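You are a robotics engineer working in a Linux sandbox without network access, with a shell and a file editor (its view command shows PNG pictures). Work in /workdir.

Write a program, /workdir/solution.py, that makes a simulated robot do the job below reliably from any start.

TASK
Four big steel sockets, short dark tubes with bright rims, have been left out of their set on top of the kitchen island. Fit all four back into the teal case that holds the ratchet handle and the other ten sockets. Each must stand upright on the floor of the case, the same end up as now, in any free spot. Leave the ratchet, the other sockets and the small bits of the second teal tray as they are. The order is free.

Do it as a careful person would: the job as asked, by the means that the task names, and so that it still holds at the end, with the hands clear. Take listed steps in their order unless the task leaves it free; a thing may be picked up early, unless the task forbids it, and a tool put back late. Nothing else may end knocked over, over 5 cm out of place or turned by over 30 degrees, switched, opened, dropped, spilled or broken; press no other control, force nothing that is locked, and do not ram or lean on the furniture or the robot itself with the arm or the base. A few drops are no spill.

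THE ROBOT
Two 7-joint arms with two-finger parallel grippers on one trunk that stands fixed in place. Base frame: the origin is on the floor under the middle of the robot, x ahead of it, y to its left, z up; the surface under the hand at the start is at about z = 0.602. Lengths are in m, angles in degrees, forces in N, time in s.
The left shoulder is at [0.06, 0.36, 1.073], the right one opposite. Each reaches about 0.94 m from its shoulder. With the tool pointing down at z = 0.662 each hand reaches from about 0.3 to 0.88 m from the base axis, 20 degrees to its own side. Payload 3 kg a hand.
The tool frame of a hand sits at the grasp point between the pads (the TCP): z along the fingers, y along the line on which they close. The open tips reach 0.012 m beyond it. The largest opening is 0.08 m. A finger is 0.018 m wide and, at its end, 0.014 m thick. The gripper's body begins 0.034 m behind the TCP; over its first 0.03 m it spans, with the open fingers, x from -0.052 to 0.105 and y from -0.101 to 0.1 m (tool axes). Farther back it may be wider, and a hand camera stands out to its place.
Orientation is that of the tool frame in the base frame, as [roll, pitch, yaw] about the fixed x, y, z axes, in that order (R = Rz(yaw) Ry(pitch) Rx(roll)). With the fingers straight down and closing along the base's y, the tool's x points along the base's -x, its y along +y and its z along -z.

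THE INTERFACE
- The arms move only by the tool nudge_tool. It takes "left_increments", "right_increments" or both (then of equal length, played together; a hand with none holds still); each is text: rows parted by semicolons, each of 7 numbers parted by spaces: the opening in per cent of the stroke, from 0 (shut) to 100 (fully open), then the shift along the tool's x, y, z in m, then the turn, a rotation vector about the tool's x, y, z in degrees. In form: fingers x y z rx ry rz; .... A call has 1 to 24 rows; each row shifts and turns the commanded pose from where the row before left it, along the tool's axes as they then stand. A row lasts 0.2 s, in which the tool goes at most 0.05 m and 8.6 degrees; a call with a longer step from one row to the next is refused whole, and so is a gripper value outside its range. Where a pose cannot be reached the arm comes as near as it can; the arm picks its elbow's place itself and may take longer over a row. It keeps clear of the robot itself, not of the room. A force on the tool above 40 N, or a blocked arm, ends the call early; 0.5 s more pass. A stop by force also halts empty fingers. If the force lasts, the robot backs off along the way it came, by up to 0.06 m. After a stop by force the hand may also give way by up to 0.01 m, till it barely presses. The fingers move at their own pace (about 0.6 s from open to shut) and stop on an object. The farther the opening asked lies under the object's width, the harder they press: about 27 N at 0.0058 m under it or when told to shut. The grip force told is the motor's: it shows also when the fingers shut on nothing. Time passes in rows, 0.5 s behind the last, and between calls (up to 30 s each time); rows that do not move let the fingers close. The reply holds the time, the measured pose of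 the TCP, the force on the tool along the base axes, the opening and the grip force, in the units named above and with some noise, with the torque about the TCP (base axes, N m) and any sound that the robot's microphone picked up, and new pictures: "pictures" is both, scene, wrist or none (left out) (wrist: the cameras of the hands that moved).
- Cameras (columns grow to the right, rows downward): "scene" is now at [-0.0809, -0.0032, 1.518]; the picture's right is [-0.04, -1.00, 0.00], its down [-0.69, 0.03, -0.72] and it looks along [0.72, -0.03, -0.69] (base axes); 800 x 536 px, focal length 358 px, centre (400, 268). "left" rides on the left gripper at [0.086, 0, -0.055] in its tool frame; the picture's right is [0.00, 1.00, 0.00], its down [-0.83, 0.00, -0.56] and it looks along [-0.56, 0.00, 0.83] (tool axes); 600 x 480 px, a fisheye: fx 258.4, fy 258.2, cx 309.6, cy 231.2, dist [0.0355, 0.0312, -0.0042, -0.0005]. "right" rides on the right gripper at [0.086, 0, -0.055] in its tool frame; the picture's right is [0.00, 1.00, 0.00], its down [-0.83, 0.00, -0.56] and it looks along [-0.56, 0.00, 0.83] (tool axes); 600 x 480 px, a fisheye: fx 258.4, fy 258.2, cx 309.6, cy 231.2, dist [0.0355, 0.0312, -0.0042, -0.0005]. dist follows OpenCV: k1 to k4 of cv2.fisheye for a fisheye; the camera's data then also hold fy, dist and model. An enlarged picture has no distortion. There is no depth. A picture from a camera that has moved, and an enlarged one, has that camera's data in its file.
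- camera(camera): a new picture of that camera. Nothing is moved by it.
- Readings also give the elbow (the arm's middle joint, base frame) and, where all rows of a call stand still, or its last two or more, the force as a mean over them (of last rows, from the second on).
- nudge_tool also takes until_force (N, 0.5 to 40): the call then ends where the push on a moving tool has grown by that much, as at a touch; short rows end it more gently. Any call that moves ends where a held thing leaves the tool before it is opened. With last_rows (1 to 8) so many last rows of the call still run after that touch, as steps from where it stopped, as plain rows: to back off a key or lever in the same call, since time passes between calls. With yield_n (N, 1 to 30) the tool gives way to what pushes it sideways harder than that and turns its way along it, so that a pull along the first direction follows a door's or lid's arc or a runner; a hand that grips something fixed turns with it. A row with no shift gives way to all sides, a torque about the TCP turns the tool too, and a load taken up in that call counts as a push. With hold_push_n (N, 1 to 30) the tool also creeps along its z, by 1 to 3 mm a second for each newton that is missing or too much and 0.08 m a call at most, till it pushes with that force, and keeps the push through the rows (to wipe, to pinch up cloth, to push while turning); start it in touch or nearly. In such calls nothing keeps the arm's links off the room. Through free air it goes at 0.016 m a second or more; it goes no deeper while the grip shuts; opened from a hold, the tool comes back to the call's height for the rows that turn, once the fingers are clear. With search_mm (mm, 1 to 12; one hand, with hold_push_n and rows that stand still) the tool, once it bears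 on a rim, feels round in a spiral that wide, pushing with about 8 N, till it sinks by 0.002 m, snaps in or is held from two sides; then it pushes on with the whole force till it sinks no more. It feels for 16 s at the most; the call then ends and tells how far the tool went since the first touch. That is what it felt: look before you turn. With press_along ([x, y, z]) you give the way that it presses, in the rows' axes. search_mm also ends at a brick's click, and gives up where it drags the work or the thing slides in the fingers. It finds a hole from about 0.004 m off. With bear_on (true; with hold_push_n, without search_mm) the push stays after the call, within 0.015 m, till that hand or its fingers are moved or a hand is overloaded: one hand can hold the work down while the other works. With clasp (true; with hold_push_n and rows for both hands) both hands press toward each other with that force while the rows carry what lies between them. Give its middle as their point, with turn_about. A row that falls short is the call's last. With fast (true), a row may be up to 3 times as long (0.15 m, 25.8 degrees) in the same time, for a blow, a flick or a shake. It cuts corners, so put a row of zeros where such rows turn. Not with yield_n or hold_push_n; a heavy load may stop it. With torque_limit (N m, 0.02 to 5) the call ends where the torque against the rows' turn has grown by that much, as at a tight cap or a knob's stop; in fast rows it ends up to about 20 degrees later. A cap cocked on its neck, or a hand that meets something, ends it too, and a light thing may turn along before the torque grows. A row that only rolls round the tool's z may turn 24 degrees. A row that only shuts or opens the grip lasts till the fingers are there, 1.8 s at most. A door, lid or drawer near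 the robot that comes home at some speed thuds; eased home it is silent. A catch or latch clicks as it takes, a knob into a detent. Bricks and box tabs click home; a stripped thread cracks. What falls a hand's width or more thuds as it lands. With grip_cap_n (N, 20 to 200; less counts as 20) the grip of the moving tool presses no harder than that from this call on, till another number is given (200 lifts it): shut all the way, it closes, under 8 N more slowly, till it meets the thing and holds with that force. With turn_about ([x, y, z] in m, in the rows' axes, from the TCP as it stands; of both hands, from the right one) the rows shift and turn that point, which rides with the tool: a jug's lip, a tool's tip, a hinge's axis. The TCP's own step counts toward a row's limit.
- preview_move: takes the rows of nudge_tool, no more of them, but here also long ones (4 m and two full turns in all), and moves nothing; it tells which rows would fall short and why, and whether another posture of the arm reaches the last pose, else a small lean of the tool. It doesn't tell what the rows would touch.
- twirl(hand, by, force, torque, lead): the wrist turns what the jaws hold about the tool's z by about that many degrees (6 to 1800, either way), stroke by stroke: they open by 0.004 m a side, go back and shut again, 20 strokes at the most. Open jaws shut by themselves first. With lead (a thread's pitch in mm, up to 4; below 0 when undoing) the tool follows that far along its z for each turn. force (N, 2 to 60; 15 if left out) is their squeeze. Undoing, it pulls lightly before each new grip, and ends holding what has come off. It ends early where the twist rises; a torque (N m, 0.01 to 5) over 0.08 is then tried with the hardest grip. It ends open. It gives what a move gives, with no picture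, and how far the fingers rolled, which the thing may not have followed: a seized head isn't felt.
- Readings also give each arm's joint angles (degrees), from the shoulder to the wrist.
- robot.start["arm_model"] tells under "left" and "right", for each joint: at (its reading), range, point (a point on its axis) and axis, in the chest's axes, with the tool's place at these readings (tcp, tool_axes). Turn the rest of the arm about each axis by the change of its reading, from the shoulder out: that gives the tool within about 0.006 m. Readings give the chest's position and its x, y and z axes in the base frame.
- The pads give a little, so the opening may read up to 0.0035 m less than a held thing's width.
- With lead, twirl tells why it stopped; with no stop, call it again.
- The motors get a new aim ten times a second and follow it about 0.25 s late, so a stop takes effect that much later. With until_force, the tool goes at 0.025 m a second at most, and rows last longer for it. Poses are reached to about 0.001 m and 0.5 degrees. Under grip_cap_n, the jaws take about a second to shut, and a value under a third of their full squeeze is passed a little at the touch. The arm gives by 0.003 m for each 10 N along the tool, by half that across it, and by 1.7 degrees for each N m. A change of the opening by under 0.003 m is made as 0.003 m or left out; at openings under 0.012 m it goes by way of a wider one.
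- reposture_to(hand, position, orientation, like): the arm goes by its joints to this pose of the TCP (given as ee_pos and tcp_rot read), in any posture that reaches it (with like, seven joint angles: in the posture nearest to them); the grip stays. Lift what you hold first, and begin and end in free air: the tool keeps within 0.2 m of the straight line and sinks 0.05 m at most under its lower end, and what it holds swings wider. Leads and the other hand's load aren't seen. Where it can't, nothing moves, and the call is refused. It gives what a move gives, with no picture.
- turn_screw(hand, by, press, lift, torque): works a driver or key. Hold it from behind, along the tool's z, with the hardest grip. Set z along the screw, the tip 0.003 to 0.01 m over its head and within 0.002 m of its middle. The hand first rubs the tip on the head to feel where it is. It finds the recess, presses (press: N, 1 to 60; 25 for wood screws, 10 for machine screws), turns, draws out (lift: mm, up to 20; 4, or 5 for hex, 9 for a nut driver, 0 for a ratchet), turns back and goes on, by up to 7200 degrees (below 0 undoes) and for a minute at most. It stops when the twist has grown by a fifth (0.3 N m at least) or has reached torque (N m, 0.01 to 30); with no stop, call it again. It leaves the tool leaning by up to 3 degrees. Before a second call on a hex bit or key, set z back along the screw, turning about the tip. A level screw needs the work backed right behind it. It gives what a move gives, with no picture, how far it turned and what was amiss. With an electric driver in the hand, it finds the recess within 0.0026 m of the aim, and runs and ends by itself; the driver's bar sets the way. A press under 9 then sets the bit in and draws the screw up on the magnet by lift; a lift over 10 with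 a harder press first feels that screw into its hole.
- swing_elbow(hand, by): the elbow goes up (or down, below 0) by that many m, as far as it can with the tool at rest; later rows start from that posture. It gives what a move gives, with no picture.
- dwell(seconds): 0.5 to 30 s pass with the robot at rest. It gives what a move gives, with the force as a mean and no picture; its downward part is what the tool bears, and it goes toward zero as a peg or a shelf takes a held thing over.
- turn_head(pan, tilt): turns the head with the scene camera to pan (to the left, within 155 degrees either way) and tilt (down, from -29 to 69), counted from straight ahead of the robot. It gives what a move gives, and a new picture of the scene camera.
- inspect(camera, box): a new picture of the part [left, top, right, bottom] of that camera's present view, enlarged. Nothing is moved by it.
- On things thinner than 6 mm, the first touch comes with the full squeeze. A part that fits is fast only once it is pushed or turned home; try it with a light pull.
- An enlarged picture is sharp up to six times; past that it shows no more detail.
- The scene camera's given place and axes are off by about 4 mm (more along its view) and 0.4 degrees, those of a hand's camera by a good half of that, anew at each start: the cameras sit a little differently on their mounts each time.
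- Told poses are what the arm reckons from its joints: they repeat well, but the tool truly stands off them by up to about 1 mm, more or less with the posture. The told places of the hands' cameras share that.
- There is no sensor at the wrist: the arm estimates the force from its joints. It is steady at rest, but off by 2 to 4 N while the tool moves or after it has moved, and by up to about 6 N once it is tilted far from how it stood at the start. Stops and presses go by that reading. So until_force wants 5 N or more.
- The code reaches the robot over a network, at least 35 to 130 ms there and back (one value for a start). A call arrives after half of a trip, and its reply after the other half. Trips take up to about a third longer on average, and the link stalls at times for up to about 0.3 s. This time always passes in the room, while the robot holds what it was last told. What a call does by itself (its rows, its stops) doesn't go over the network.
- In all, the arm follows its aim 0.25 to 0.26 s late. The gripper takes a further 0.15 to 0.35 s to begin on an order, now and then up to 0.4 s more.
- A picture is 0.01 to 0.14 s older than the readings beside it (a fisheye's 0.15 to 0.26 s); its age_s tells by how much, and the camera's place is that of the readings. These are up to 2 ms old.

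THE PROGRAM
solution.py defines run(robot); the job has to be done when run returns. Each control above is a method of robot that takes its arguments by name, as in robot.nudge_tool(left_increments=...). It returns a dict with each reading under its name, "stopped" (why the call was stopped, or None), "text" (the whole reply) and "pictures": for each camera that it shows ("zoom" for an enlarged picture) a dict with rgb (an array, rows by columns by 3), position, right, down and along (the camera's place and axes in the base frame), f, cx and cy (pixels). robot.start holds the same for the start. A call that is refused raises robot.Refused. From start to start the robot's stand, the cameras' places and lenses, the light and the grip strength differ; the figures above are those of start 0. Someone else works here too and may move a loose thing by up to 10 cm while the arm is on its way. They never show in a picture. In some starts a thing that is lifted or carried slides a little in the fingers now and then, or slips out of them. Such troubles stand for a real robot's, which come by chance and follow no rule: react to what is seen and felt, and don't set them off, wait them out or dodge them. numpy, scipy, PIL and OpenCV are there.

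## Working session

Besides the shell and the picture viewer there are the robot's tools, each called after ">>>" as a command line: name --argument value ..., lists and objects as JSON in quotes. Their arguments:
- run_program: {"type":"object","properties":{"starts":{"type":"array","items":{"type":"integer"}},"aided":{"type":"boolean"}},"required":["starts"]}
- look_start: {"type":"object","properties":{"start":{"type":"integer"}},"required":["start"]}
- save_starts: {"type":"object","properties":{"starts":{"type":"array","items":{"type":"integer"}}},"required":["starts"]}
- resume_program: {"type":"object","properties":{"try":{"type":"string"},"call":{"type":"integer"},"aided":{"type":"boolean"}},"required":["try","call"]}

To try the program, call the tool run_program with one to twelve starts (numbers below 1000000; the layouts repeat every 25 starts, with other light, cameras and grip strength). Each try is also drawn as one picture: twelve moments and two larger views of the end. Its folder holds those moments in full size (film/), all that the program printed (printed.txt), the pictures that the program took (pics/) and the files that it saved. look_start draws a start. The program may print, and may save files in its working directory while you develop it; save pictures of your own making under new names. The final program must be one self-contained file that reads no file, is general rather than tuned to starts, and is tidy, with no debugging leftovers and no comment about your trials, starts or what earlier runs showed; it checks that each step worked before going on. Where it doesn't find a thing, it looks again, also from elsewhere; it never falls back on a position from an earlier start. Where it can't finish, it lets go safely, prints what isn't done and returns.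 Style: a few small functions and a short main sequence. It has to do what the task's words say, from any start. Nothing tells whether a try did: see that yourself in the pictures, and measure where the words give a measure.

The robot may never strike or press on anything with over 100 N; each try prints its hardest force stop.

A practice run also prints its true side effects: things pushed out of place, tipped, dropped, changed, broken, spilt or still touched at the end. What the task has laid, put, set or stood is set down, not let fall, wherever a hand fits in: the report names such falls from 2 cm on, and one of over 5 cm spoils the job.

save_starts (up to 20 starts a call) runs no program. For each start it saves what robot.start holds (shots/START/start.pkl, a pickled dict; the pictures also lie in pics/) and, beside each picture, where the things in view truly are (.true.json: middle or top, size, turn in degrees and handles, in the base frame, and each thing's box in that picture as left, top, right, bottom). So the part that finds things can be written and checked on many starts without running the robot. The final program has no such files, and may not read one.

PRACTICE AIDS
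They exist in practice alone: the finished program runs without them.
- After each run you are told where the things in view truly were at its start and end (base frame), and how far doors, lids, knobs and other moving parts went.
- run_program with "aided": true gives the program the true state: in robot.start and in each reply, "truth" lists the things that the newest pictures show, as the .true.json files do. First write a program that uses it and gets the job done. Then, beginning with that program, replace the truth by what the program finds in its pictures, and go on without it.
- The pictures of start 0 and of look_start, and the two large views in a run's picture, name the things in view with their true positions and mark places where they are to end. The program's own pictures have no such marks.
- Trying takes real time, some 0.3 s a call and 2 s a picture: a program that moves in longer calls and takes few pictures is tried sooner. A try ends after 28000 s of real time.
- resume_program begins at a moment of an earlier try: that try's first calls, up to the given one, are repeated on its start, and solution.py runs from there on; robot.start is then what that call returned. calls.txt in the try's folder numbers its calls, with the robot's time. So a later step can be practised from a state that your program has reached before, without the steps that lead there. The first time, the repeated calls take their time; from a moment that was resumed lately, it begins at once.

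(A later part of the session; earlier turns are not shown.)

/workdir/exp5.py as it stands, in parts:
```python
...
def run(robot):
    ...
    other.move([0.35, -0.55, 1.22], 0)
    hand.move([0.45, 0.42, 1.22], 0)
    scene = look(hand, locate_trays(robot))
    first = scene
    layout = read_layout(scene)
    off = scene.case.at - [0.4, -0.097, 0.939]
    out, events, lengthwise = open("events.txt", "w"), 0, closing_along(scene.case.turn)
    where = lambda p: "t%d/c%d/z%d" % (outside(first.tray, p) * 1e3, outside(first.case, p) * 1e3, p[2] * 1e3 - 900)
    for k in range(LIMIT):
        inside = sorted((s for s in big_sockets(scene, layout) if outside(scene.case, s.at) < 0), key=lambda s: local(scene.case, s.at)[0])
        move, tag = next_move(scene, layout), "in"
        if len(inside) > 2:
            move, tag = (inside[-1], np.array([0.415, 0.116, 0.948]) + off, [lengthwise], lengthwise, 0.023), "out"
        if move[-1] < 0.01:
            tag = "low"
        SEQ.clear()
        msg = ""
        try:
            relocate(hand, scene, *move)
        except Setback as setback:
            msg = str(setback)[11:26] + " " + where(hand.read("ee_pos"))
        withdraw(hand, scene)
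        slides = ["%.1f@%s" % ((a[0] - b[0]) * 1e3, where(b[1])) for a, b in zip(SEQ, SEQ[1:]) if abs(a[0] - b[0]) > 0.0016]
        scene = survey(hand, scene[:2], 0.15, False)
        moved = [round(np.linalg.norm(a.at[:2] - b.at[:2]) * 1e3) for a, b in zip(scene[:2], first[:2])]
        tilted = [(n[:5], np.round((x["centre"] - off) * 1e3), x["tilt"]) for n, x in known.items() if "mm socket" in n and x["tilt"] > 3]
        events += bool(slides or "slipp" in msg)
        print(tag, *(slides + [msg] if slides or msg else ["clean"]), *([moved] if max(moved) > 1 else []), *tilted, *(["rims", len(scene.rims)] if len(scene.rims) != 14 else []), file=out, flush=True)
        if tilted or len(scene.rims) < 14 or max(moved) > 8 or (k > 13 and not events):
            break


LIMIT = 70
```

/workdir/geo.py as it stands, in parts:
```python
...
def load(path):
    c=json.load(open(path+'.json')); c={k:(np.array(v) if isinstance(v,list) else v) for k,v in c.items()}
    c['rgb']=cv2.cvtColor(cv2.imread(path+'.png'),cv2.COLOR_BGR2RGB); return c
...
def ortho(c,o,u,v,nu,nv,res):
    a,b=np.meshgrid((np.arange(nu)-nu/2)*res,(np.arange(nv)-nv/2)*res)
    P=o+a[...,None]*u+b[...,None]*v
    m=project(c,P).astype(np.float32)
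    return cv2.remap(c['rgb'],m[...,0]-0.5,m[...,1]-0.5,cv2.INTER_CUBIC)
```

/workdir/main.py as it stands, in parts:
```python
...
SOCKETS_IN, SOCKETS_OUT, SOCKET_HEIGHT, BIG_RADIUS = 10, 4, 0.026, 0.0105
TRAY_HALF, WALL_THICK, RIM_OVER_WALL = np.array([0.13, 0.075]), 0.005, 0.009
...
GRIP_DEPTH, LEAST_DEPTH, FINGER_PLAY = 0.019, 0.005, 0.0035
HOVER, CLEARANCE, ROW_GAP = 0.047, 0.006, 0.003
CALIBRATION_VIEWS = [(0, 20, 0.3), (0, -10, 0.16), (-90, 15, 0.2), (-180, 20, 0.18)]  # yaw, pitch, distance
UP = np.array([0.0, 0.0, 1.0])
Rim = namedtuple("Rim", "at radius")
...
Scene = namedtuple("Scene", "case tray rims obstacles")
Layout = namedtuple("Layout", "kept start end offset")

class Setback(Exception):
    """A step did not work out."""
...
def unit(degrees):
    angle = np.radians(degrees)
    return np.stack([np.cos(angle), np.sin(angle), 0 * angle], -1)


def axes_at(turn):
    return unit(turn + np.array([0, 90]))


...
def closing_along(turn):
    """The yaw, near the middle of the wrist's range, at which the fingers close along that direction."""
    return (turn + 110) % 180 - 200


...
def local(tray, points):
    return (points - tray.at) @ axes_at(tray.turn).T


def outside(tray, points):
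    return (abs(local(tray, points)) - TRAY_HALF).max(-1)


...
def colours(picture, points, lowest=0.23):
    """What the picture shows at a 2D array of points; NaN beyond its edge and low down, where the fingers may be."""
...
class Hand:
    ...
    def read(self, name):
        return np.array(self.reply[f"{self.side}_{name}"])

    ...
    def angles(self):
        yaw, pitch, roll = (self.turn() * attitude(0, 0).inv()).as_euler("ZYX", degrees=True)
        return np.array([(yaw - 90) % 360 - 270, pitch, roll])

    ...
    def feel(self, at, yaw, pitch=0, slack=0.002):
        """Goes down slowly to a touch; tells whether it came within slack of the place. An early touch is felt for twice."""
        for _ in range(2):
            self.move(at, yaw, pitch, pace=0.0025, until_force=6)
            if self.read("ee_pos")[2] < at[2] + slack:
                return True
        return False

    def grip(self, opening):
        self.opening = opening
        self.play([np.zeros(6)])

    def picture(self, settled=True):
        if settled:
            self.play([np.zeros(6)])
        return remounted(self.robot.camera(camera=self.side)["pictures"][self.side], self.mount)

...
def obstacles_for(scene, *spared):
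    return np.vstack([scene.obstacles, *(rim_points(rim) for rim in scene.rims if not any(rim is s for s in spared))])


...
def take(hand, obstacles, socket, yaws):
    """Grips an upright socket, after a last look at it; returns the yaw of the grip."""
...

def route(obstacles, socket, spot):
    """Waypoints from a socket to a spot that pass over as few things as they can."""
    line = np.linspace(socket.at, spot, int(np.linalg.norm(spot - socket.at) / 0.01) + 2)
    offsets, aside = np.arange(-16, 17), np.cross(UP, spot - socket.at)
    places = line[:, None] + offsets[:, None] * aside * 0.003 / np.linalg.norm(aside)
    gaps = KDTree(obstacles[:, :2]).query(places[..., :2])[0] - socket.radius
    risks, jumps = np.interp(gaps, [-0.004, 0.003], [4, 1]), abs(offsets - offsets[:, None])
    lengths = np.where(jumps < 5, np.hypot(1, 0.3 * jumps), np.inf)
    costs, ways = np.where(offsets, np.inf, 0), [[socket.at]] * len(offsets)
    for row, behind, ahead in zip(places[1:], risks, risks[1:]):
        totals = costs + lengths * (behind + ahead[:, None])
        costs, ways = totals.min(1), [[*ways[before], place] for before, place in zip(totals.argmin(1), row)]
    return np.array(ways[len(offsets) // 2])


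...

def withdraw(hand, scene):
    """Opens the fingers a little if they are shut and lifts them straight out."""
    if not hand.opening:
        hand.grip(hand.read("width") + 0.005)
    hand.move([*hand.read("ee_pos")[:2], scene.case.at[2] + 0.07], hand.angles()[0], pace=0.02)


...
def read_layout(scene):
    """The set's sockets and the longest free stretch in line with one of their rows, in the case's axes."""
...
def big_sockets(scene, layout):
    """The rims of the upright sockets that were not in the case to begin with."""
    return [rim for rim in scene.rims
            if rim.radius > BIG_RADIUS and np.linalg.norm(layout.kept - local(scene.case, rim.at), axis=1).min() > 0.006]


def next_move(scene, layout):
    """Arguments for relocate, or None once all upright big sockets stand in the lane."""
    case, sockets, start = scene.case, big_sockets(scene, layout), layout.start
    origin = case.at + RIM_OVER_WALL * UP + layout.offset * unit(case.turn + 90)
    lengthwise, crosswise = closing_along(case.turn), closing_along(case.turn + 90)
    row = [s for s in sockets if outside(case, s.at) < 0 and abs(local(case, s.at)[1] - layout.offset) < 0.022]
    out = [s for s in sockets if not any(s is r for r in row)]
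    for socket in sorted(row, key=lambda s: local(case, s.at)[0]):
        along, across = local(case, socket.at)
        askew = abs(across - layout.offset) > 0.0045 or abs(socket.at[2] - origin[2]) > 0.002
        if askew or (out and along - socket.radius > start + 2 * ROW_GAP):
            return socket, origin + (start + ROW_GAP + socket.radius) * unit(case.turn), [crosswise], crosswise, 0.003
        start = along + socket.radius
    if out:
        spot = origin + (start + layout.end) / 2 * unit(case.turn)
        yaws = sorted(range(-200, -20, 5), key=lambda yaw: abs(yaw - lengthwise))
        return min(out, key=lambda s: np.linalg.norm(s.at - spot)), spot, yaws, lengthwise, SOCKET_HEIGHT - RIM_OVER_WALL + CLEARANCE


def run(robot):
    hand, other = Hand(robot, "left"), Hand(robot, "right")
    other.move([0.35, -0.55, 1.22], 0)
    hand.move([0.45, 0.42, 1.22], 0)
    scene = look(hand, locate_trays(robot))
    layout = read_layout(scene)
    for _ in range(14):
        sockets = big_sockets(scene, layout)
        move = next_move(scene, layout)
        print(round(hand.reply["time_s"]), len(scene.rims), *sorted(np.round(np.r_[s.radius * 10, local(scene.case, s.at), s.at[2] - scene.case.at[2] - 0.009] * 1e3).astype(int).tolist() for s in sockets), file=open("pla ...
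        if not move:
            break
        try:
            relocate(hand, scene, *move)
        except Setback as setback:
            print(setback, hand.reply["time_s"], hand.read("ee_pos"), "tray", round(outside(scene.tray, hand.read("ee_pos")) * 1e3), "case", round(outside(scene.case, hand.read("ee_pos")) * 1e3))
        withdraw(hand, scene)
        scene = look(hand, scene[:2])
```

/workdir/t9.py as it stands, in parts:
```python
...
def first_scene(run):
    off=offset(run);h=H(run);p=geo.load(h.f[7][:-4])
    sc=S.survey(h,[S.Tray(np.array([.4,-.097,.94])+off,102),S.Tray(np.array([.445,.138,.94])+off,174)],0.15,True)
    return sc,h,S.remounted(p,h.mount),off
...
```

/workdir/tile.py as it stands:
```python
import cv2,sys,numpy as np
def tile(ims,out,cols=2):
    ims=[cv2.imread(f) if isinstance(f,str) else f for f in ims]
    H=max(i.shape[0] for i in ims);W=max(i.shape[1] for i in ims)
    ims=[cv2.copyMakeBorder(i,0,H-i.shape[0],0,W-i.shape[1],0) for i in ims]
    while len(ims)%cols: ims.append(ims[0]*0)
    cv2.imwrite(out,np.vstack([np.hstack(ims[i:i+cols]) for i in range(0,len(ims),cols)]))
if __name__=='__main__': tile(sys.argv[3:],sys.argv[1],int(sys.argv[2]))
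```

>>> run_program --starts '[1,9,3,203,207,208,219,217]' --aided true

```text
start 1: the program ran to its end; ended at 86 s after 66 calls; force stops 0; side effects: none; picture: runs/018_start1/film.png
truly, at the start (base frame, m): nineteen mm socket middle [0.3, 0.15, 0.935], turned 90.0 degrees; inside of the socket set case top [0.35, -0.047, 0.922], turned 102.0 degrees; eighteen mm socket middle [0.36, 0.15, 0.935], turned 90.0 degrees; seventeen mm socket middle [0.42, 0.22, 0.935], turned 90.0 degrees; sixteen mm socket middle [0.35, 0.2, 0.935], turned 90.0 degrees; white packing foam block middle [0.37, 0.428, 0.942]; ratchet handle middle [0.396, -0.032, 0.931], turned 102.0 degrees; white trim strip middle [0.605, -0.134, 0.922], turned 90.0 degrees; star driver bit middle [0.471, 0.235, 0.926], turned 174.0 degrees; star driver bit middle [0.48, 0.171, 0.926], turned -134.0 degrees; nine mm socket middle [0.35, -0.048, 0.935], turned 102.0 degrees; ten mm socket middle [0.343, -0.016, 0.935], turned 102.0 degrees; eight mm socket middle [0.357, -0.08, 0.935], turned 102.0 degrees; countersink middle [0.368, 0.236, 0.93], turned 156.0 degrees; cross driver bit middle [0.422, 0.15, 0.926], turned 172.0 degrees; eleven mm socket middle [0.336, 0.016, 0.935], turned 102.0 degrees
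truly, at the end (base frame, m): nineteen mm socket middle [0.29, 0.029, 0.938], turned 62.0 degrees; inside of the socket set case top [0.35, -0.047, 0.922], turned 102.0 degrees; eighteen mm socket middle [0.36, 0.15, 0.935], turned 90.0 degrees; seventeen mm socket middle [0.42, 0.22, 0.935], turned 90.0 degrees; sixteen mm socket middle [0.35, 0.2, 0.935], turned 90.0 degrees; star driver bit middle [0.401, 0.183, 0.926], turned 159.0 degrees; bit tray middle [0.395, 0.188, 0.927], turned 174.0 degrees; cross driver bit middle [0.422, 0.15, 0.926], turned 172.0 degrees; countersink middle [0.368, 0.236, 0.93], turned 156.0 degrees; countersink middle [0.325, 0.178, 0.93], turned -173.0 degrees; star driver bit middle [0.48, 0.171, 0.926], turned -134.0 degrees; countersink middle [0.312, 0.236, 0.93], turned 134.0 degrees; star driver bit middle [0.471, 0.235, 0.926], turned 174.0 degrees; twelve mm socket middle [0.33, 0.049, 0.935], turned 102.0 degrees; eleven mm socket middle [0.336, 0.016, 0.935], turned 102.0 degrees; ten mm socket middle [0.343, -0.016, 0.935], turned 102.0 degrees

start 9: the program ran to its end; ended at 270 s after 233 calls; force stops 1, the hardest at 40 N; side effects: nut socket tipped; sixteen mm socket was let fall 2 cm into its place; picture: runs/018_start9/film.png
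truly, at the start (base frame, m): nineteen mm socket middle [0.35, 0.1, 0.935], turned 90.0 degrees; inside of the socket set case top [0.4, -0.097, 0.922], turned 102.0 degrees; eighteen mm socket middle [0.41, 0.1, 0.935], turned 90.0 degrees; seventeen mm socket middle [0.47, 0.17, 0.935], turned 90.0 degrees; sixteen mm socket middle [0.4, 0.15, 0.935], turned 90.0 degrees; white trim strip middle [0.655, -0.184, 0.922], turned 90.0 degrees; white packing foam block middle [0.42, 0.378, 0.942]; star driver bit middle [0.521, 0.185, 0.926], turned 174.0 degrees; countersink middle [0.418, 0.186, 0.93], turned 156.0 degrees; star driver bit middle [0.451, 0.133, 0.926], turned 159.0 degrees; bit tray middle [0.445, 0.138, 0.927], turned 174.0 degrees; star driver bit middle [0.53, 0.121, 0.926], turned -134.0 degrees; countersink middle [0.362, 0.186, 0.93], turned 134.0 degrees; cross driver bit middle [0.472, 0.1, 0.926], turned 172.0 degrees; countersink middle [0.375, 0.128, 0.93], turned -173.0 degrees; ratchet handle middle [0.446, -0.082, 0.931], turned 102.0 degrees
truly, at the end (base frame, m): nineteen mm socket middle [0.354, -0.112, 0.935], turned 26.0 degrees; inside of the socket set case top [0.4, -0.097, 0.922], turned 102.0 degrees; eighteen mm socket middle [0.348, -0.084, 0.935], turned 23.0 degrees; seventeen mm socket middle [0.47, 0.17, 0.935], turned 90.0 degrees; sixteen mm socket middle [0.419, 0.165, 0.938], turned -7.0 degrees; star driver bit middle [0.451, 0.133, 0.926], turned 159.0 degrees; bit tray middle [0.445, 0.138, 0.927], turned 174.0 degrees; cross driver bit middle [0.472, 0.1, 0.926], turned 172.0 degrees; countersink middle [0.418, 0.188, 0.93], turned 156.0 degrees; countersink middle [0.367, 0.123, 0.93], turned 171.0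 degrees; star driver bit middle [0.53, 0.121, 0.926], turned -134.0 degrees; countersink middle [0.362, 0.186, 0.93], turned 134.0 degrees; star driver bit middle [0.521, 0.185, 0.926], turned 174.0 degrees; twelve mm socket middle [0.38, -0.001, 0.935], turned 102.0 degrees; eleven mm socket middle [0.387, -0.034, 0.935], turned 102.0 degrees; ten mm socket middle [0.393, -0.066, 0.935], turned 102.0 degrees

start 3: the program ran to its end; ended at 2126 s after 2153 calls; force stops 0; side effects: nut socket tipped; picture: runs/018_start3/film.png
truly, at the start (base frame, m): nineteen mm socket middle [0.35, 0.1, 0.935], turned 90.0 degrees; inside of the socket set case top [0.4, -0.097, 0.922], turned 102.0 degrees; eighteen mm socket middle [0.41, 0.1, 0.935], turned 90.0 degrees; seventeen mm socket middle [0.47, 0.17, 0.935], turned 90.0 degrees; sixteen mm socket middle [0.4, 0.15, 0.935], turned 90.0 degrees; white packing foam block middle [0.42, 0.378, 0.942]; ratchet handle middle [0.446, -0.082, 0.931], turned 102.0 degrees; countersink middle [0.418, 0.186, 0.93], turned 156.0 degrees; nine mm socket middle [0.4, -0.098, 0.935], turned 102.0 degrees; eight mm socket middle [0.407, -0.131, 0.935], turned 102.0 degrees; ten mm socket middle [0.393, -0.066, 0.935], turned 102.0 degrees; countersink middle [0.362, 0.186, 0.93], turned 134.0 degrees; seven mm socket middle [0.414, -0.163, 0.935], turned 102.0 degrees; eleven mm socket middle [0.386, -0.034, 0.935], turned 102.0 degrees; socket set case middle [0.4, -0.097, 0.928], turned 102.0 degrees; star driver bit middle [0.521, 0.184, 0.926], turned 174.0 degrees
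truly, at the end (base frame, m): nineteen mm socket middle [0.354, -0.115, 0.935], turned 47.0 degrees; inside of the socket set case top [0.4, -0.097, 0.922], turned 102.0 degrees; eighteen mm socket middle [0.348, -0.087, 0.935], turned 23.0 degrees; seventeen mm socket middle [0.47, 0.17, 0.935], turned 90.0 degrees; sixteen mm socket middle [0.335, -0.024, 0.934], turned 105.0 degrees; star driver bit middle [0.451, 0.133, 0.926], turned 159.0 degrees; bit tray middle [0.445, 0.138, 0.927], turned 174.0 degrees; countersink middle [0.418, 0.186, 0.93], turned 156.0 degrees; cross driver bit middle [0.472, 0.1, 0.926], turned 172.0 degrees; countersink middle [0.375, 0.128, 0.93], turned -173.0 degrees; star driver bit middle [0.53, 0.121, 0.926], turned -134.0 degrees; countersink middle [0.362, 0.186, 0.93], turned 134.0 degrees; star driver bit middle [0.521, 0.184, 0.926], turned 174.0 degrees; twelve mm socket middle [0.38, -0.001, 0.935], turned 102.0 degrees; eleven mm socket middle [0.386, -0.034, 0.935], turned 102.0 degrees; ten mm socket middle [0.393, -0.066, 0.935], turned 102.0 degrees

start 203: the program ran to its end; ended at 557 s after 538 calls; force stops 0; side effects: none; picture: runs/018_start203/film.png
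truly, at the start (base frame, m): nineteen mm socket middle [0.35, 0.1, 0.935], turned 90.0 degrees; inside of the socket set case top [0.4, -0.097, 0.922], turned 102.0 degrees; eighteen mm socket middle [0.41, 0.1, 0.935], turned 90.0 degrees; seventeen mm socket middle [0.47, 0.17, 0.935], turned 90.0 degrees; sixteen mm socket middle [0.4, 0.15, 0.935], turned 90.0 degrees; white packing foam block middle [0.42, 0.378, 0.942]; star driver bit middle [0.521, 0.184, 0.926], turned 174.0 degrees; countersink middle [0.418, 0.186, 0.93], turned 156.0 degrees; eight mm socket middle [0.407, -0.131, 0.935], turned 102.0 degrees; seven mm socket middle [0.414, -0.163, 0.935], turned 102.0 degrees; ratchet handle middle [0.446, -0.082, 0.931], turned 102.0 degrees; nine mm socket middle [0.4, -0.098, 0.935], turned 102.0 degrees; six mm socket middle [0.421, -0.195, 0.935], turned 102.0 degrees; ten mm socket middle [0.393, -0.066, 0.935], turned 102.0 degrees; fifteen mm socket middle [0.359, -0.141, 0.935], turned 102.0 degrees; fourteen mm socket middle [0.366, -0.173, 0.935], turned 102.0 degrees
truly, at the end (base frame, m): nineteen mm socket middle [0.353, -0.113, 0.935], turned 37.0 degrees; inside of the socket set case top [0.4, -0.097, 0.922], turned 102.0 degrees; eighteen mm socket middle [0.347, -0.085, 0.935], turned 25.0 degrees; seventeen mm socket middle [0.47, 0.17, 0.935], turned 90.0 degrees; sixteen mm socket middle [0.36, 0.005, 0.941], turned 56.0 degrees; star driver bit middle [0.451, 0.133, 0.926], turned 159.0 degrees; bit tray middle [0.445, 0.138, 0.927], turned 174.0 degrees; countersink middle [0.418, 0.186, 0.93], turned 156.0 degrees; cross driver bit middle [0.472, 0.1, 0.926], turned 172.0 degrees; countersink middle [0.375, 0.128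, 0.93], turned -173.0 degrees; star driver bit middle [0.53, 0.121, 0.926], turned -134.0 degrees; star driver bit middle [0.521, 0.184, 0.926], turned 174.0 degrees; countersink middle [0.362, 0.186, 0.93], turned 134.0 degrees; twelve mm socket middle [0.382, -0.002, 0.935], turned 102.0 degrees; eleven mm socket middle [0.386, -0.034, 0.935], turned 102.0 degrees; ten mm socket middle [0.393, -0.066, 0.935], turned 102.0 degrees

start 207: the program ran to its end; ended at 3081 s after 3070 calls; force stops 0; side effects: none; picture: runs/018_start207/film.png
truly, at the start (base frame, m): nineteen mm socket middle [0.3, 0.15, 0.935], turned 90.0 degrees; inside of the socket set case top [0.35, -0.047, 0.922], turned 102.0 degrees; eighteen mm socket middle [0.36, 0.15, 0.935], turned 90.0 degrees; seventeen mm socket middle [0.42, 0.22, 0.935], turned 90.0 degrees; sixteen mm socket middle [0.35, 0.2, 0.935], turned 90.0 degrees; ten mm socket middle [0.343, -0.016, 0.935], turned 102.0 degrees; nine mm socket middle [0.35, -0.048, 0.935], turned 102.0 degrees; eleven mm socket middle [0.336, 0.016, 0.935], turned 102.0 degrees; eight mm socket middle [0.357, -0.081, 0.935], turned 102.0 degrees; fifteen mm socket middle [0.309, -0.091, 0.935], turned 102.0 degrees; ratchet handle middle [0.396, -0.032, 0.931], turned 102.0 degrees; twelve mm socket middle [0.33, 0.049, 0.935], turned 102.0 degrees; socket set case middle [0.35, -0.047, 0.928], turned 102.0 degrees; seven mm socket middle [0.364, -0.113, 0.935], turned 102.0 degrees; fourteen mm socket middle [0.316, -0.123, 0.935], turned 102.0 degrees; white packing foam block middle [0.37, 0.428, 0.942]
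truly, at the end (base frame, m): nineteen mm socket middle [0.304, -0.066, 0.935], turned 19.0 degrees; inside of the socket set case top [0.35, -0.047, 0.922], turned 102.0 degrees; eighteen mm socket middle [0.298, -0.038, 0.935], turned 27.0 degrees; seventeen mm socket middle [0.42, 0.22, 0.935], turned 90.0 degrees; sixteen mm socket middle [0.365, 0.167, 0.935], turned 147.0 degrees; star driver bit middle [0.401, 0.183, 0.926], turned 159.0 degrees; bit tray middle [0.395, 0.188, 0.927], turned 174.0 degrees; countersink middle [0.368, 0.236, 0.93], turned 156.0 degrees; cross driver bit middle [0.422, 0.15, 0.926], turned 172.0 degrees; countersink middle [0.325, 0.178, 0.93], turned -173.0 degrees; star driver bit middle [0.48, 0.171, 0.926], turned -134.0 degrees; countersink middle [0.312, 0.236, 0.93], turned 134.0 degrees; star driver bit middle [0.471, 0.234, 0.926], turned 174.0 degrees; twelve mm socket middle [0.33, 0.049, 0.935], turned 102.0 degrees; eleven mm socket middle [0.337, 0.016, 0.935], turned 102.0 degrees; ten mm socket middle [0.343, -0.016, 0.935], turned 102.0 degrees

start 208: the program ran to its end; ended at 2677 s after 2695 calls; force stops 0; side effects: nut socket tipped; picture: runs/018_start208/film.png
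truly, at the start (base frame, m): nineteen mm socket middle [0.3, 0.1, 0.935], turned 90.0 degrees; inside of the socket set case top [0.35, -0.097, 0.922], turned 102.0 degrees; eighteen mm socket middle [0.36, 0.1, 0.935], turned 90.0 degrees; seventeen mm socket middle [0.42, 0.17, 0.935], turned 90.0 degrees; sixteen mm socket middle [0.35, 0.15, 0.935], turned 90.0 degrees; white trim strip middle [0.605, -0.184, 0.922], turned 90.0 degrees; ratchet handle middle [0.396, -0.082, 0.931], turned 102.0 degrees; white packing foam block middle [0.37, 0.378, 0.942]; eight mm socket middle [0.357, -0.13, 0.935], turned 102.0 degrees; seven mm socket middle [0.364, -0.163, 0.935], turned 102.0 degrees; nine mm socket middle [0.35, -0.098, 0.935], turned 102.0 degrees; six mm socket middle [0.371, -0.195, 0.935], turned 102.0 degrees; star driver bit middle [0.48, 0.121, 0.926], turned -134.0 degrees; ten mm socket middle [0.343, -0.066, 0.935], turned 102.0 degrees; socket set case middle [0.35, -0.097, 0.928], turned 102.0 degrees; eleven mm socket middle [0.336, -0.034, 0.935], turned 102.0 degrees
truly, at the end (base frame, m): nineteen mm socket middle [0.304, -0.113, 0.935], turned 23.0 degrees; inside of the socket set case top [0.35, -0.097, 0.922], turned 102.0 degrees; eighteen mm socket middle [0.298, -0.085, 0.935], turned -52.0 degrees; seventeen mm socket middle [0.42, 0.17, 0.935], turned 90.0 degrees; sixteen mm socket middle [0.281, -0.005, 0.934], turned -84.0 degrees; star driver bit middle [0.401, 0.133, 0.926], turned 159.0 degrees; bit tray middle [0.395, 0.138, 0.927], turned 174.0 degrees; countersink middle [0.368, 0.186, 0.93], turned 156.0 degrees; cross driver bit middle [0.422, 0.1, 0.926], turned 172.0 degrees; countersink middle [0.325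, 0.128, 0.93], turned -173.0 degrees; star driver bit middle [0.48, 0.121, 0.926], turned -134.0 degrees; countersink middle [0.312, 0.186, 0.93], turned 134.0 degrees; star driver bit middle [0.471, 0.185, 0.926], turned 174.0 degrees; twelve mm socket middle [0.33, -0.001, 0.935], turned 102.0 degrees; eleven mm socket middle [0.336, -0.034, 0.935], turned 102.0 degrees; ten mm socket middle [0.343, -0.066, 0.935], turned 102.0 degrees

start 219: the program ran to its end; ended at 1079 s after 1059 calls; force stops 0; side effects: nut socket tipped; picture: runs/018_start219/film.png
truly, at the start (base frame, m): nineteen mm socket middle [0.3, 0.1, 0.935], turned 90.0 degrees; inside of the socket set case top [0.35, -0.097, 0.922], turned 102.0 degrees; eighteen mm socket middle [0.36, 0.1, 0.935], turned 90.0 degrees; seventeen mm socket middle [0.42, 0.17, 0.935], turned 90.0 degrees; sixteen mm socket middle [0.35, 0.15, 0.935], turned 90.0 degrees; white packing foam block middle [0.37, 0.378, 0.942]; ratchet handle middle [0.396, -0.082, 0.931], turned 102.0 degrees; eight mm socket middle [0.357, -0.131, 0.935], turned 102.0 degrees; nine mm socket middle [0.35, -0.098, 0.935], turned 102.0 degrees; seven mm socket middle [0.364, -0.163, 0.935], turned 102.0 degrees; ten mm socket middle [0.343, -0.066, 0.935], turned 102.0 degrees; countersink middle [0.368, 0.186, 0.93], turned 156.0 degrees; star driver bit middle [0.471, 0.184, 0.926], turned 174.0 degrees; six mm socket middle [0.371, -0.195, 0.935], turned 102.0 degrees; socket set case middle [0.35, -0.097, 0.928], turned 102.0 degrees; eleven mm socket middle [0.336, -0.034, 0.935], turned 102.0 degrees
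truly, at the end (base frame, m): nineteen mm socket middle [0.304, -0.115, 0.935], turned 27.0 degrees; inside of the socket set case top [0.35, -0.097, 0.922], turned 102.0 degrees; eighteen mm socket middle [0.298, -0.087, 0.935], turned 27.0 degrees; seventeen mm socket middle [0.42, 0.17, 0.935], turned 90.0 degrees; sixteen mm socket middle [0.38, 0.124, 0.934], turned 152.0 degrees; star driver bit middle [0.404, 0.134, 0.926], turned 149.0 degrees; bit tray middle [0.395, 0.138, 0.927], turned 174.0 degrees; countersink middle [0.368, 0.186, 0.93], turned 156.0 degrees; cross driver bit middle [0.422, 0.1, 0.926], turned 172.0 degrees; countersink middle [0.323, 0.129, 0.93], turned -167.0 degrees; star driver bit middle [0.48, 0.121, 0.926], turned -134.0 degrees; countersink middle [0.312, 0.186, 0.93], turned 134.0 degrees; star driver bit middle [0.471, 0.184, 0.926], turned 174.0 degrees; twelve mm socket middle [0.33, -0.001, 0.935], turned 102.0 degrees; eleven mm socket middle [0.336, -0.034, 0.935], turned 102.0 degrees; ten mm socket middle [0.343, -0.066, 0.935], turned 102.0 degrees

start 217: the program ran to its end; ended at 685 s after 657 calls; force stops 0; side effects: none; picture: runs/018_start217/film.png
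truly, at the start (base frame, m): nineteen mm socket middle [0.3, 0.1, 0.935], turned 90.0 degrees; inside of the socket set case top [0.35, -0.097, 0.922], turned 102.0 degrees; eighteen mm socket middle [0.36, 0.1, 0.935], turned 90.0 degrees; seventeen mm socket middle [0.42, 0.17, 0.935], turned 90.0 degrees; sixteen mm socket middle [0.35, 0.15, 0.935], turned 90.0 degrees; white packing foam block middle [0.37, 0.378, 0.942]; star driver bit middle [0.471, 0.184, 0.926], turned 174.0 degrees; white trim strip middle [0.605, -0.185, 0.922], turned 90.0 degrees; ratchet handle middle [0.396, -0.082, 0.931], turned 102.0 degrees; star driver bit middle [0.48, 0.121, 0.926], turned -134.0 degrees; countersink middle [0.368, 0.186, 0.93], turned 156.0 degrees; eight mm socket middle [0.357, -0.131, 0.935], turned 102.0 degrees; nine mm socket middle [0.35, -0.098, 0.935], turned 102.0 degrees; seven mm socket middle [0.364, -0.163, 0.935], turned 102.0 degrees; star driver bit middle [0.401, 0.133, 0.926], turned 159.0 degrees; ten mm socket middle [0.343, -0.066, 0.935], turned 102.0 degrees
truly, at the end (base frame, m): nineteen mm socket middle [0.305, -0.114, 0.935], turned 42.0 degrees; inside of the socket set case top [0.35, -0.097, 0.922], turned 102.0 degrees; eighteen mm socket middle [0.3, -0.087, 0.935], turned 27.0 degrees; seventeen mm socket middle [0.42, 0.17, 0.935], turned 90.0 degrees; sixteen mm socket middle [0.365, 0.116, 0.935], turned -29.0 degrees; star driver bit middle [0.401, 0.133, 0.926], turned 159.0 degrees; bit tray middle [0.395, 0.138, 0.927], turned 174.0 degrees; countersink middle [0.368, 0.186, 0.93], turned 156.0 degrees; cross driver bit middle [0.422, 0.1, 0.926], turned 172.0 degrees; countersink middle [0.325, 0.128, 0.93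], turned -173.0 degrees; star driver bit middle [0.48, 0.121, 0.926], turned -134.0 degrees; countersink middle [0.312, 0.186, 0.93], turned 134.0 degrees; star driver bit middle [0.471, 0.184, 0.926], turned 174.0 degrees; twelve mm socket middle [0.33, -0.001, 0.935], turned 102.0 degrees; eleven mm socket middle [0.336, -0.034, 0.935], turned 102.0 degrees; ten mm socket middle [0.343, -0.066, 0.935], turned 102.0 degrees
```

```bash
cd /workdir; for d in runs/018_start*; do echo == $d $(grep -c clean $d/events.txt); grep -vn 'clean$' $d/events.txt | sed 's/array//'; done; du -sh runs; df -h . | tail -1
```

```text
== runs/018_start1 0
1:in slipped out of  t93/c-36/z67 ('ninet', ([340., -20., 938.]), 16) rims 13
== runs/018_start203 10
6:out 15.0@t100/c-25/z64 
12:out 18.5@t62/c-18/z65 slipped out of  t46/c-2/z83 ('sixte', ([359.,   4., 941.]), 16) rims 13
== runs/018_start207 61
4:low 8.0@t131/c-26/z57 
12:in 9.5@t2/c31/z65 
16:in is no longer wh t-50/c74/z95
17:in clean [1, 2]
18:out slipped out of  t13/c20/z74
35:in 21.5@t-20/c53/z64 slipped out of  t-19/c53/z67
46:in clean [0, 2]
47:out 6.5@t41/c3/z65 
57:out slipped out of  t101/c-26/z65
60:out 8.0@t82/c-34/z64 slipped out of  t82/c-34/z65
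64:in slipped out of  t-39/c70/z64
== runs/018_start208 55
3:in slipped out of  t30/c14/z63
5:low clean [0, 2]
12:in clean [0, 2]
14:in clean [1, 2]
23:out 17.0@t63/c-18/z65 
26:in clean [0, 2]
35:out slipped out of  t100/c-27/z64
38:out clean [0, 2]
41:in 14.0@t14/c25/z63 slipped out of  t14/c25/z64
52:in clean [1, 2]
56:in clean [1, 2]
60:in slipped out of  t75/c-28/z65 ('sixte', ([331.,  -6., 934.]), 90) rims 13
== runs/018_start217 14
11:in is no longer wh t-51/c75/z94
== runs/018_start219 17
1:in 15.5@t-27/c71/z63 
2:low 3.0@t184/c-26/z54 
4:low 3.5@t149/c-26/z56 
7:in slipped out of  t-30/c59/z64
13:out slipped out of  t102/c-25/z64
18:out 5.5@t42/c3/z63 
24:out 7.0@t-20/c60/z64 slipped out of  t-45/c72/z70 ('sixte', ([429., 124., 934.]), 90) rims 13
== runs/018_start3 40
1:in slipped out of  t90/c-36/z68
8:out slipped out of  t102/c-25/z64
20:out 22.0@t100/c-26/z64 slipped out of  t101/c-26/z67
26:in slipped out of  t-51/c75/z64
27:in slipped out of  t-52/c75/z63
31:out 8.5@t2/c39/z64 
32:in 9.5@t-7/c48/z65 
38:in is no longer wh t-51/c75/z95
49:in slipped out of  t92/c-31/z63 ('sixte', ([335., -24., 933.]), 90) rims 13
== runs/018_start9 3
1:in slipped out of  t-28/c73/z64
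3:low 4.0@t147/c-28/z54 
6:in 12.5@t-66/c111/z53 slipped out of  t-58/c82/z77 ('sixte', ([419., 165., 938.]), 66) rims 13
3.9G	runs
/dev/vda        252G  5.4G   76G   7% /
```

```bash
cd /workdir && tail -48 runs/018_start9/calls.txt | head -34 | tr '\n' ';'; echo; python - <<'EOF'
import glob,cv2,json,numpy as np
from tile import tile
f=sorted(glob.glob('runs/018_start9/pics/*_left.png'))[-15:-3]
ims=[]
for x in f:
    c=json.load(open(x[:-3]+'json')); im=cv2.resize(cv2.imread(x)[170:420,170:450],None,fx=1.2,fy=1.2)
    cv2.putText(im,x[-13:-9]+' %.3f'%c['position'][2],(3,14),0,.5,(0,255,0)); ims.append(im)
tile(ims,'a.png',4)
EOF
```

```text
186 216.4 s camera;187 217.4 s nudge_tool;188 217.4 s camera;189 218.2 s nudge_tool;190 218.2 s camera;191 219.5 s nudge_tool;192 219.6 s camera;193 221.2 s nudge_tool;194 222.3 s nudge_tool;195 226.2 s nudge_tool;196 227.0 s nudge_tool;197 227.0 s camera;198 228.8 s nudge_tool;199 229.5 s nudge_tool;200 229.6 s camera;201 232.7 s nudge_tool;202 233.5 s nudge_tool;203 233.5 s camera;204 235.4 s nudge_tool;205 236.2 s nudge_tool;206 236.2 s camera;207 244.9 s nudge_tool;208 245.6 s nudge_tool;209 245.7 s camera;210 246.5 s nudge_tool;211 249.2 s nudge_tool;212 250.2 s nudge_tool;213 250.2 s camera;214 250.3 s camera;215 251.5 s nudge_tool;216 251.5 s camera;217 254.7 s nudge_tool;218 254.8 s camera;219 255.8 s nudge_tool;
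```

View /workdir/a.png

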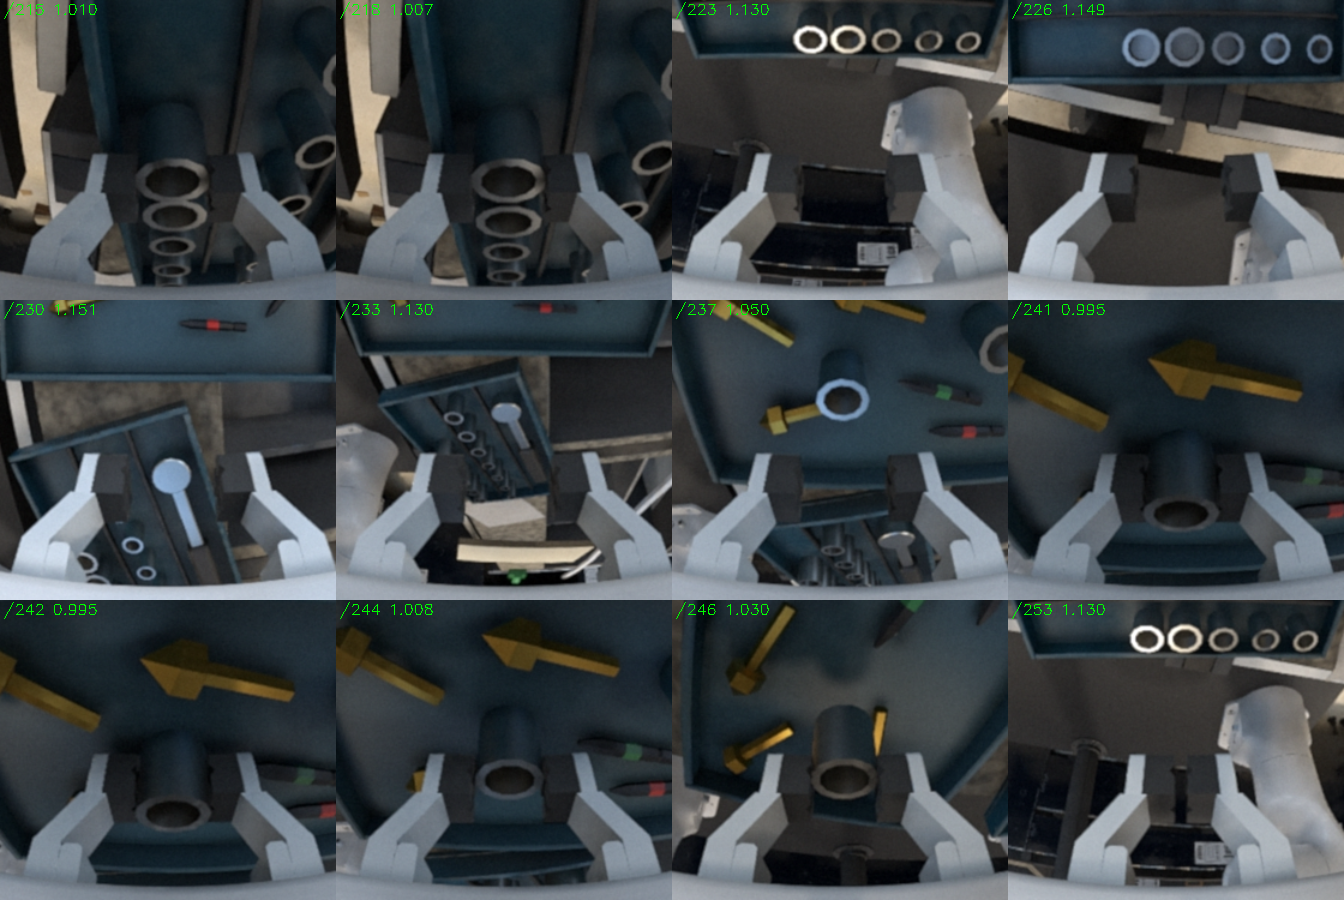

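```bash
cd /workdir && python - <<'EOF'
import glob,cv2,json,numpy as np
from tile import tile
ims=[]
for run in ('018_start208','018_start3','018_start1'):
  f=sorted(glob.glob(f'runs/{run}/pics/*_left.png'),key=lambda x:int(x.split('/')[-1].split('_')[0]))
  for x in f[-7:-2]:
    c=json.load(open(x[:-3]+'json')); im=cv2.imread(x)
    im=cv2.resize(im[200:400,190:430] if c['position'][2]<1.1 else im[110:310,190:430],None,fx=1.25,fy=1.25)
    cv2.putText(im,x[-14:-9]+' %.3f %.3f'%tuple(c['position'][1:]),(3,14),0,.5,(0,255,0)); ims.append(im)
tile(ims,'a.png',5)
EOF
```

```text
(no output)
```

View /workdir/a.png

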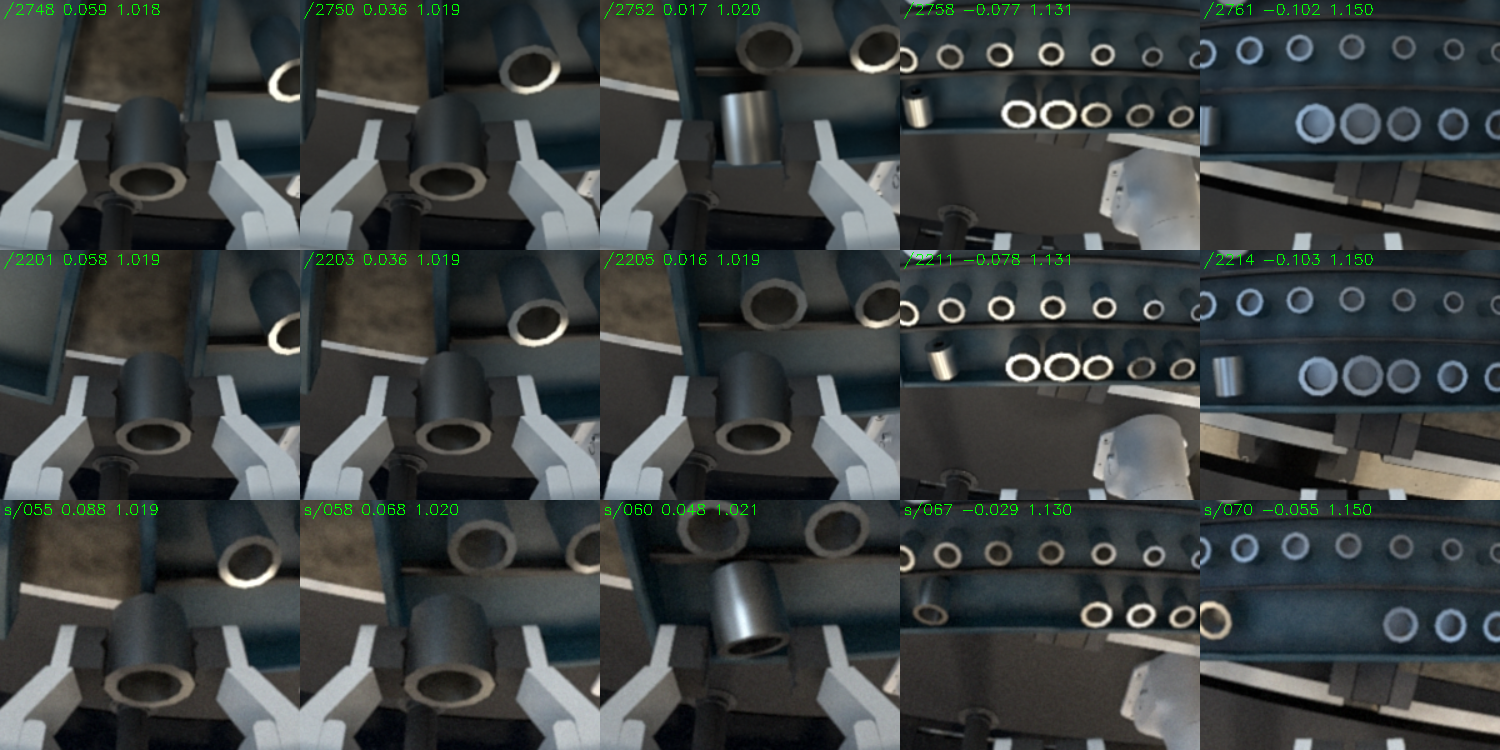

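```bash
cd /workdir && cp main.py main_v2.py && python - <<'EOF'
s=open('main.py').read()
def rep(a,b):
    global s
    assert s.count(a)==1,a
    s=s.replace(a,b)
a=s.index("def route("); b=s.index("def withdraw(")
s=s[:a]+'''def line(start, end):
    return np.linspace(start, end, int(np.linalg.norm(end - start) / 0.01) + 2)


def route(obstacles, socket, goal):
    """Waypoints from a socket to a goal that pass over as few things as they can."""
    offsets, aside = np.arange(-16, 17), np.cross(UP, goal - socket.at)
    places = line(socket.at, goal)[:, None] + offsets[:, None] * aside * 0.003 / np.linalg.norm(aside)
    gaps = KDTree(obstacles[:, :2]).query(places[..., :2])[0] - socket.radius
    risks, jumps = np.interp(gaps, [-0.004, 0.003], [4, 1]), abs(offsets - offsets[:, None])
    lengths = np.where(jumps < 5, np.hypot(1, 0.3 * jumps), np.inf)
    costs, ways = np.where(offsets, np.inf, 0), [[socket.at]] * len(offsets)
    for row, behind, ahead in zip(places[1:], risks, risks[1:]):
        totals = costs + lengths * (behind + ahead[:, None])
        costs, ways = totals.min(1), [[*ways[before], place] for before, place in zip(totals.argmin(1), row)]
    return np.array(ways[len(offsets) // 2])


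def held_rim(hand, radius):
    """How far over the TCP the held socket's rim is: where a ring stands out best from both its sides."""
    heights, spokes = np.arange(-0.014, 0.015, 0.0005), radius * unit(np.arange(0, 360, 10))
    for second_look in False, True:
        picture = hand.picture(settle=second_look)
        if hand.read("width") < radius:
            raise Setback("the socket slipped out of the fingers")
        middles = hand.read("ee_pos") + heights[:, None, None] * UP
        hole, rim, beyond = (np.log(colours(picture, middles + share * spokes, 1)[..., 0] + 8) for share in (0.6, 0.86, 1.12))
        contrast = (np.tanh(3 * (rim - hole)) + np.tanh(3 * (rim - beyond))).mean(1)
        if contrast[heights > -0.009].max() > 1.2:
            break
    return heights[contrast.argmax()]


def slide(hand, load):
    return load.rim - held_rim(hand, load.radius)


def set_down(hand, load, spot):
    """Lowers the socket till it touches; tells whether its rim is then as low as the spot."""
    hand.feel(spot + load.grip + (slide(hand, load) - 0.008) * UP, hand.angles()[0], slack=0.0095)
    return hand.read("ee_pos")[2] - load.grip[2] - slide(hand, load) < spot[2] + 0.003


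def carry(hand, load, path, height, yaw):
    """Lifts the rim to a height, turns and follows the path in short steps, making up for any slide before each."""
    steps = [path[:1], path[:1], *np.array_split(path[1:], len(path) // 2)]
    for step, turn in zip(steps, [hand.angles()[0]] + [yaw] * len(steps)):
        here, sunk = hand.read("ee_pos") - load.grip, slide(hand, load)
        if sunk > LONG_SLIDE and set_down(hand, load, np.r_[here[:2], path[-1][2]]):
            raise Setback("the socket slid far in the fingers")
        *via, end = [[*at[:2], height + sunk] + load.grip for at in (here, *step)]
        hand.move(end, turn, via=via, pace=0.012)
    return set_down(hand, load, path[-1])


def relocate(hand, scene, socket, stations, yaws, yaw, lift):
    """Takes a socket by way of the stations and stands it at the last; where something is in the way there, it is put back."""
    obstacles = obstacles_for(scene, socket)
    path = np.vstack([route(obstacles, socket, stations[0]), *(line(*leg)[1:] for leg in zip(stations, stations[1:]))])
    under = KDTree(path[:, :2]).query(obstacles[:, :2])[0] < socket.radius + 0.001
    height = max(obstacles[under, 2].max(initial=0) + CLEARANCE + SOCKET_HEIGHT, path[:, 2].max() + lift)
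    first_yaw = take(hand, obstacles, socket, yaws)
    load = Load(socket.radius, hand.read("ee_pos") - socket.at, held_rim(hand, socket.radius))
    if not carry(hand, load, path, height, yaw):
        carry(hand, load, path[::-1], height, first_yaw)
    hand.grip(2 * socket.radius + 0.004)


'''+s[b:]
rep('''Layout = namedtuple''','''Load = namedtuple("Load", "radius grip rim")  # at the grip: the TCP's place from the rim, and what held_rim told
Layout = namedtuple''')
rep("HOVER, CLEARANCE, ROW_GAP = 0.047, 0.006, 0.003","HOVER, CLEARANCE, ROW_GAP, LONG_SLIDE = 0.047, 0.006, 0.003, 0.011")
rep('''    def picture(self, settled=True):
        if settled:''','''    def picture(self, settle=True):
        if settle:''')
a=s.index("def next_move("); b=s.index("def run(")
s=s[:a]+'''def in_case(case, along, across):
    """Where the rim of a socket is that stands on the case's floor."""
    return case.at + RIM_OVER_WALL * UP + [along, across] @ axes_at(case.turn)


def next_move(scene, layout):
    """Arguments for relocate, or None once all upright big sockets stand in the lane."""
    case, sockets, start, lane = scene.case, big_sockets(scene, layout), layout.start, layout.offset
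    lengthwise, crosswise = closing_along(case.turn), closing_along(case.turn + 90)
    row = [s for s in sockets if outside(case, s.at) < 0 and abs(local(case, s.at)[1] - lane) < 0.022]
    out = [s for s in sockets if not any(s is r for r in row)]
    for socket in sorted(row, key=lambda s: local(case, s.at)[0]):
        (along, across), spot = local(case, socket.at), in_case(case, start + ROW_GAP + socket.radius, lane)
        askew = abs(across - lane) > 0.0045 or abs(socket.at[2] - spot[2]) > 0.002
        if askew or (out and along - socket.radius > start + 2 * ROW_GAP):
            return socket, [spot], [crosswise], crosswise, 0.003
        start = along + socket.radius
    if out:
        # Over the wall slantwise: not by way of the case's corner, which may overhang, nor above its dividing rib.
        stations = [in_case(case, TRAY_HALF[0] + 0.015, 0.55 * lane), in_case(case, TRAY_HALF[0] - 0.02, 0.9 * lane),
                    in_case(case, (start + layout.end) / 2, lane)]
        socket = min(out, key=lambda s: np.linalg.norm(s.at - stations[0]))
        yaws = sorted(range(-200, -20, 5), key=lambda yaw: abs(yaw - lengthwise))
        return socket, stations, yaws, lengthwise, SOCKET_HEIGHT - RIM_OVER_WALL + CLEARANCE


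'''+s[b:]
open('main.py','w').write(s)

e=open('exp5.py').read()
a=e.index("        if len(inside) > 2:"); b=e.index("        if move[-1] < 0.01:")
e=e[:a]+'''        mid, home = np.array([0.415, 0.116, 0.948]) + off, np.array([0.47, 0.17, 0.948]) + off
        if len(inside) > 3:
            move, tag = (inside[-1], [in_case(scene.case, 0.11, 0.044), in_case(scene.case, 0.145, 0.027), np.array([0.385, 0.095, 0.948]) + off, mid], [lengthwise], lengthwise, 0.023), "out"
        elif last == "out" and move and np.linalg.norm(move[0].at - mid) < 0.01:
            move, tag = (move[0], [home], move[2], -60, 0.023), "home"
        last = tag
'''+e[b:]
e=e.replace("    for k in range(LIMIT):","    last = None\n    for k in range(LIMIT):").replace("max(moved) > 1 ","max(moved) > 2 ").replace("k > 13","k > 19")
open('exp5.py','w').write(e)
EOF
cat > t12.py <<'EOF'
import main as S,geo,cv2,numpy as np,sys,t9
from tile import tile
ims=[]
for run in sys.argv[1:]:
    sc,h,p,off=t9.first_scene(run)
    lay=S.read_layout(sc);o=np.array([.41,.06,.93])+off;res=0.0005
    im=geo.ortho(p,o,np.array([0,-1.,0]),np.array([-1.,0,0]),640,480,res)[...,::-1].copy()
    px=lambda P:np.int32(np.c_[320-(P[:,1]-o[1])/res,240-(P[:,0]-o[0])/res])
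    for q,z in zip(px(sc.obstacles),sc.obstacles[:,2]): cv2.circle(im,q,1,(0,0,255) if z>.935 else (255,0,0))
    cv2.polylines(im,[px(np.array([[.33,-.2,0],[.33,.3,0]])+off)],False,(0,255,255))
    while (m:=S.next_move(sc,lay)):
        s,st=m[:2];ob=S.obstacles_for(sc,s)
        path=np.vstack([S.route(ob,s,st[0]),*(S.line(*leg)[1:] for leg in zip(st,st[1:]))])
        if len(st)>1:
            cv2.polylines(im,[px(path)],False,(0,255,0),1)
        sc=sc._replace(rims=[r for r in sc.rims if r is not s]+[S.Rim(st[-1],s.radius)])
    ims.append(im)
tile(ims,'a.png',2)
EOF
python t12.py 017_start212 017_start236
```

```text
(no output)
```

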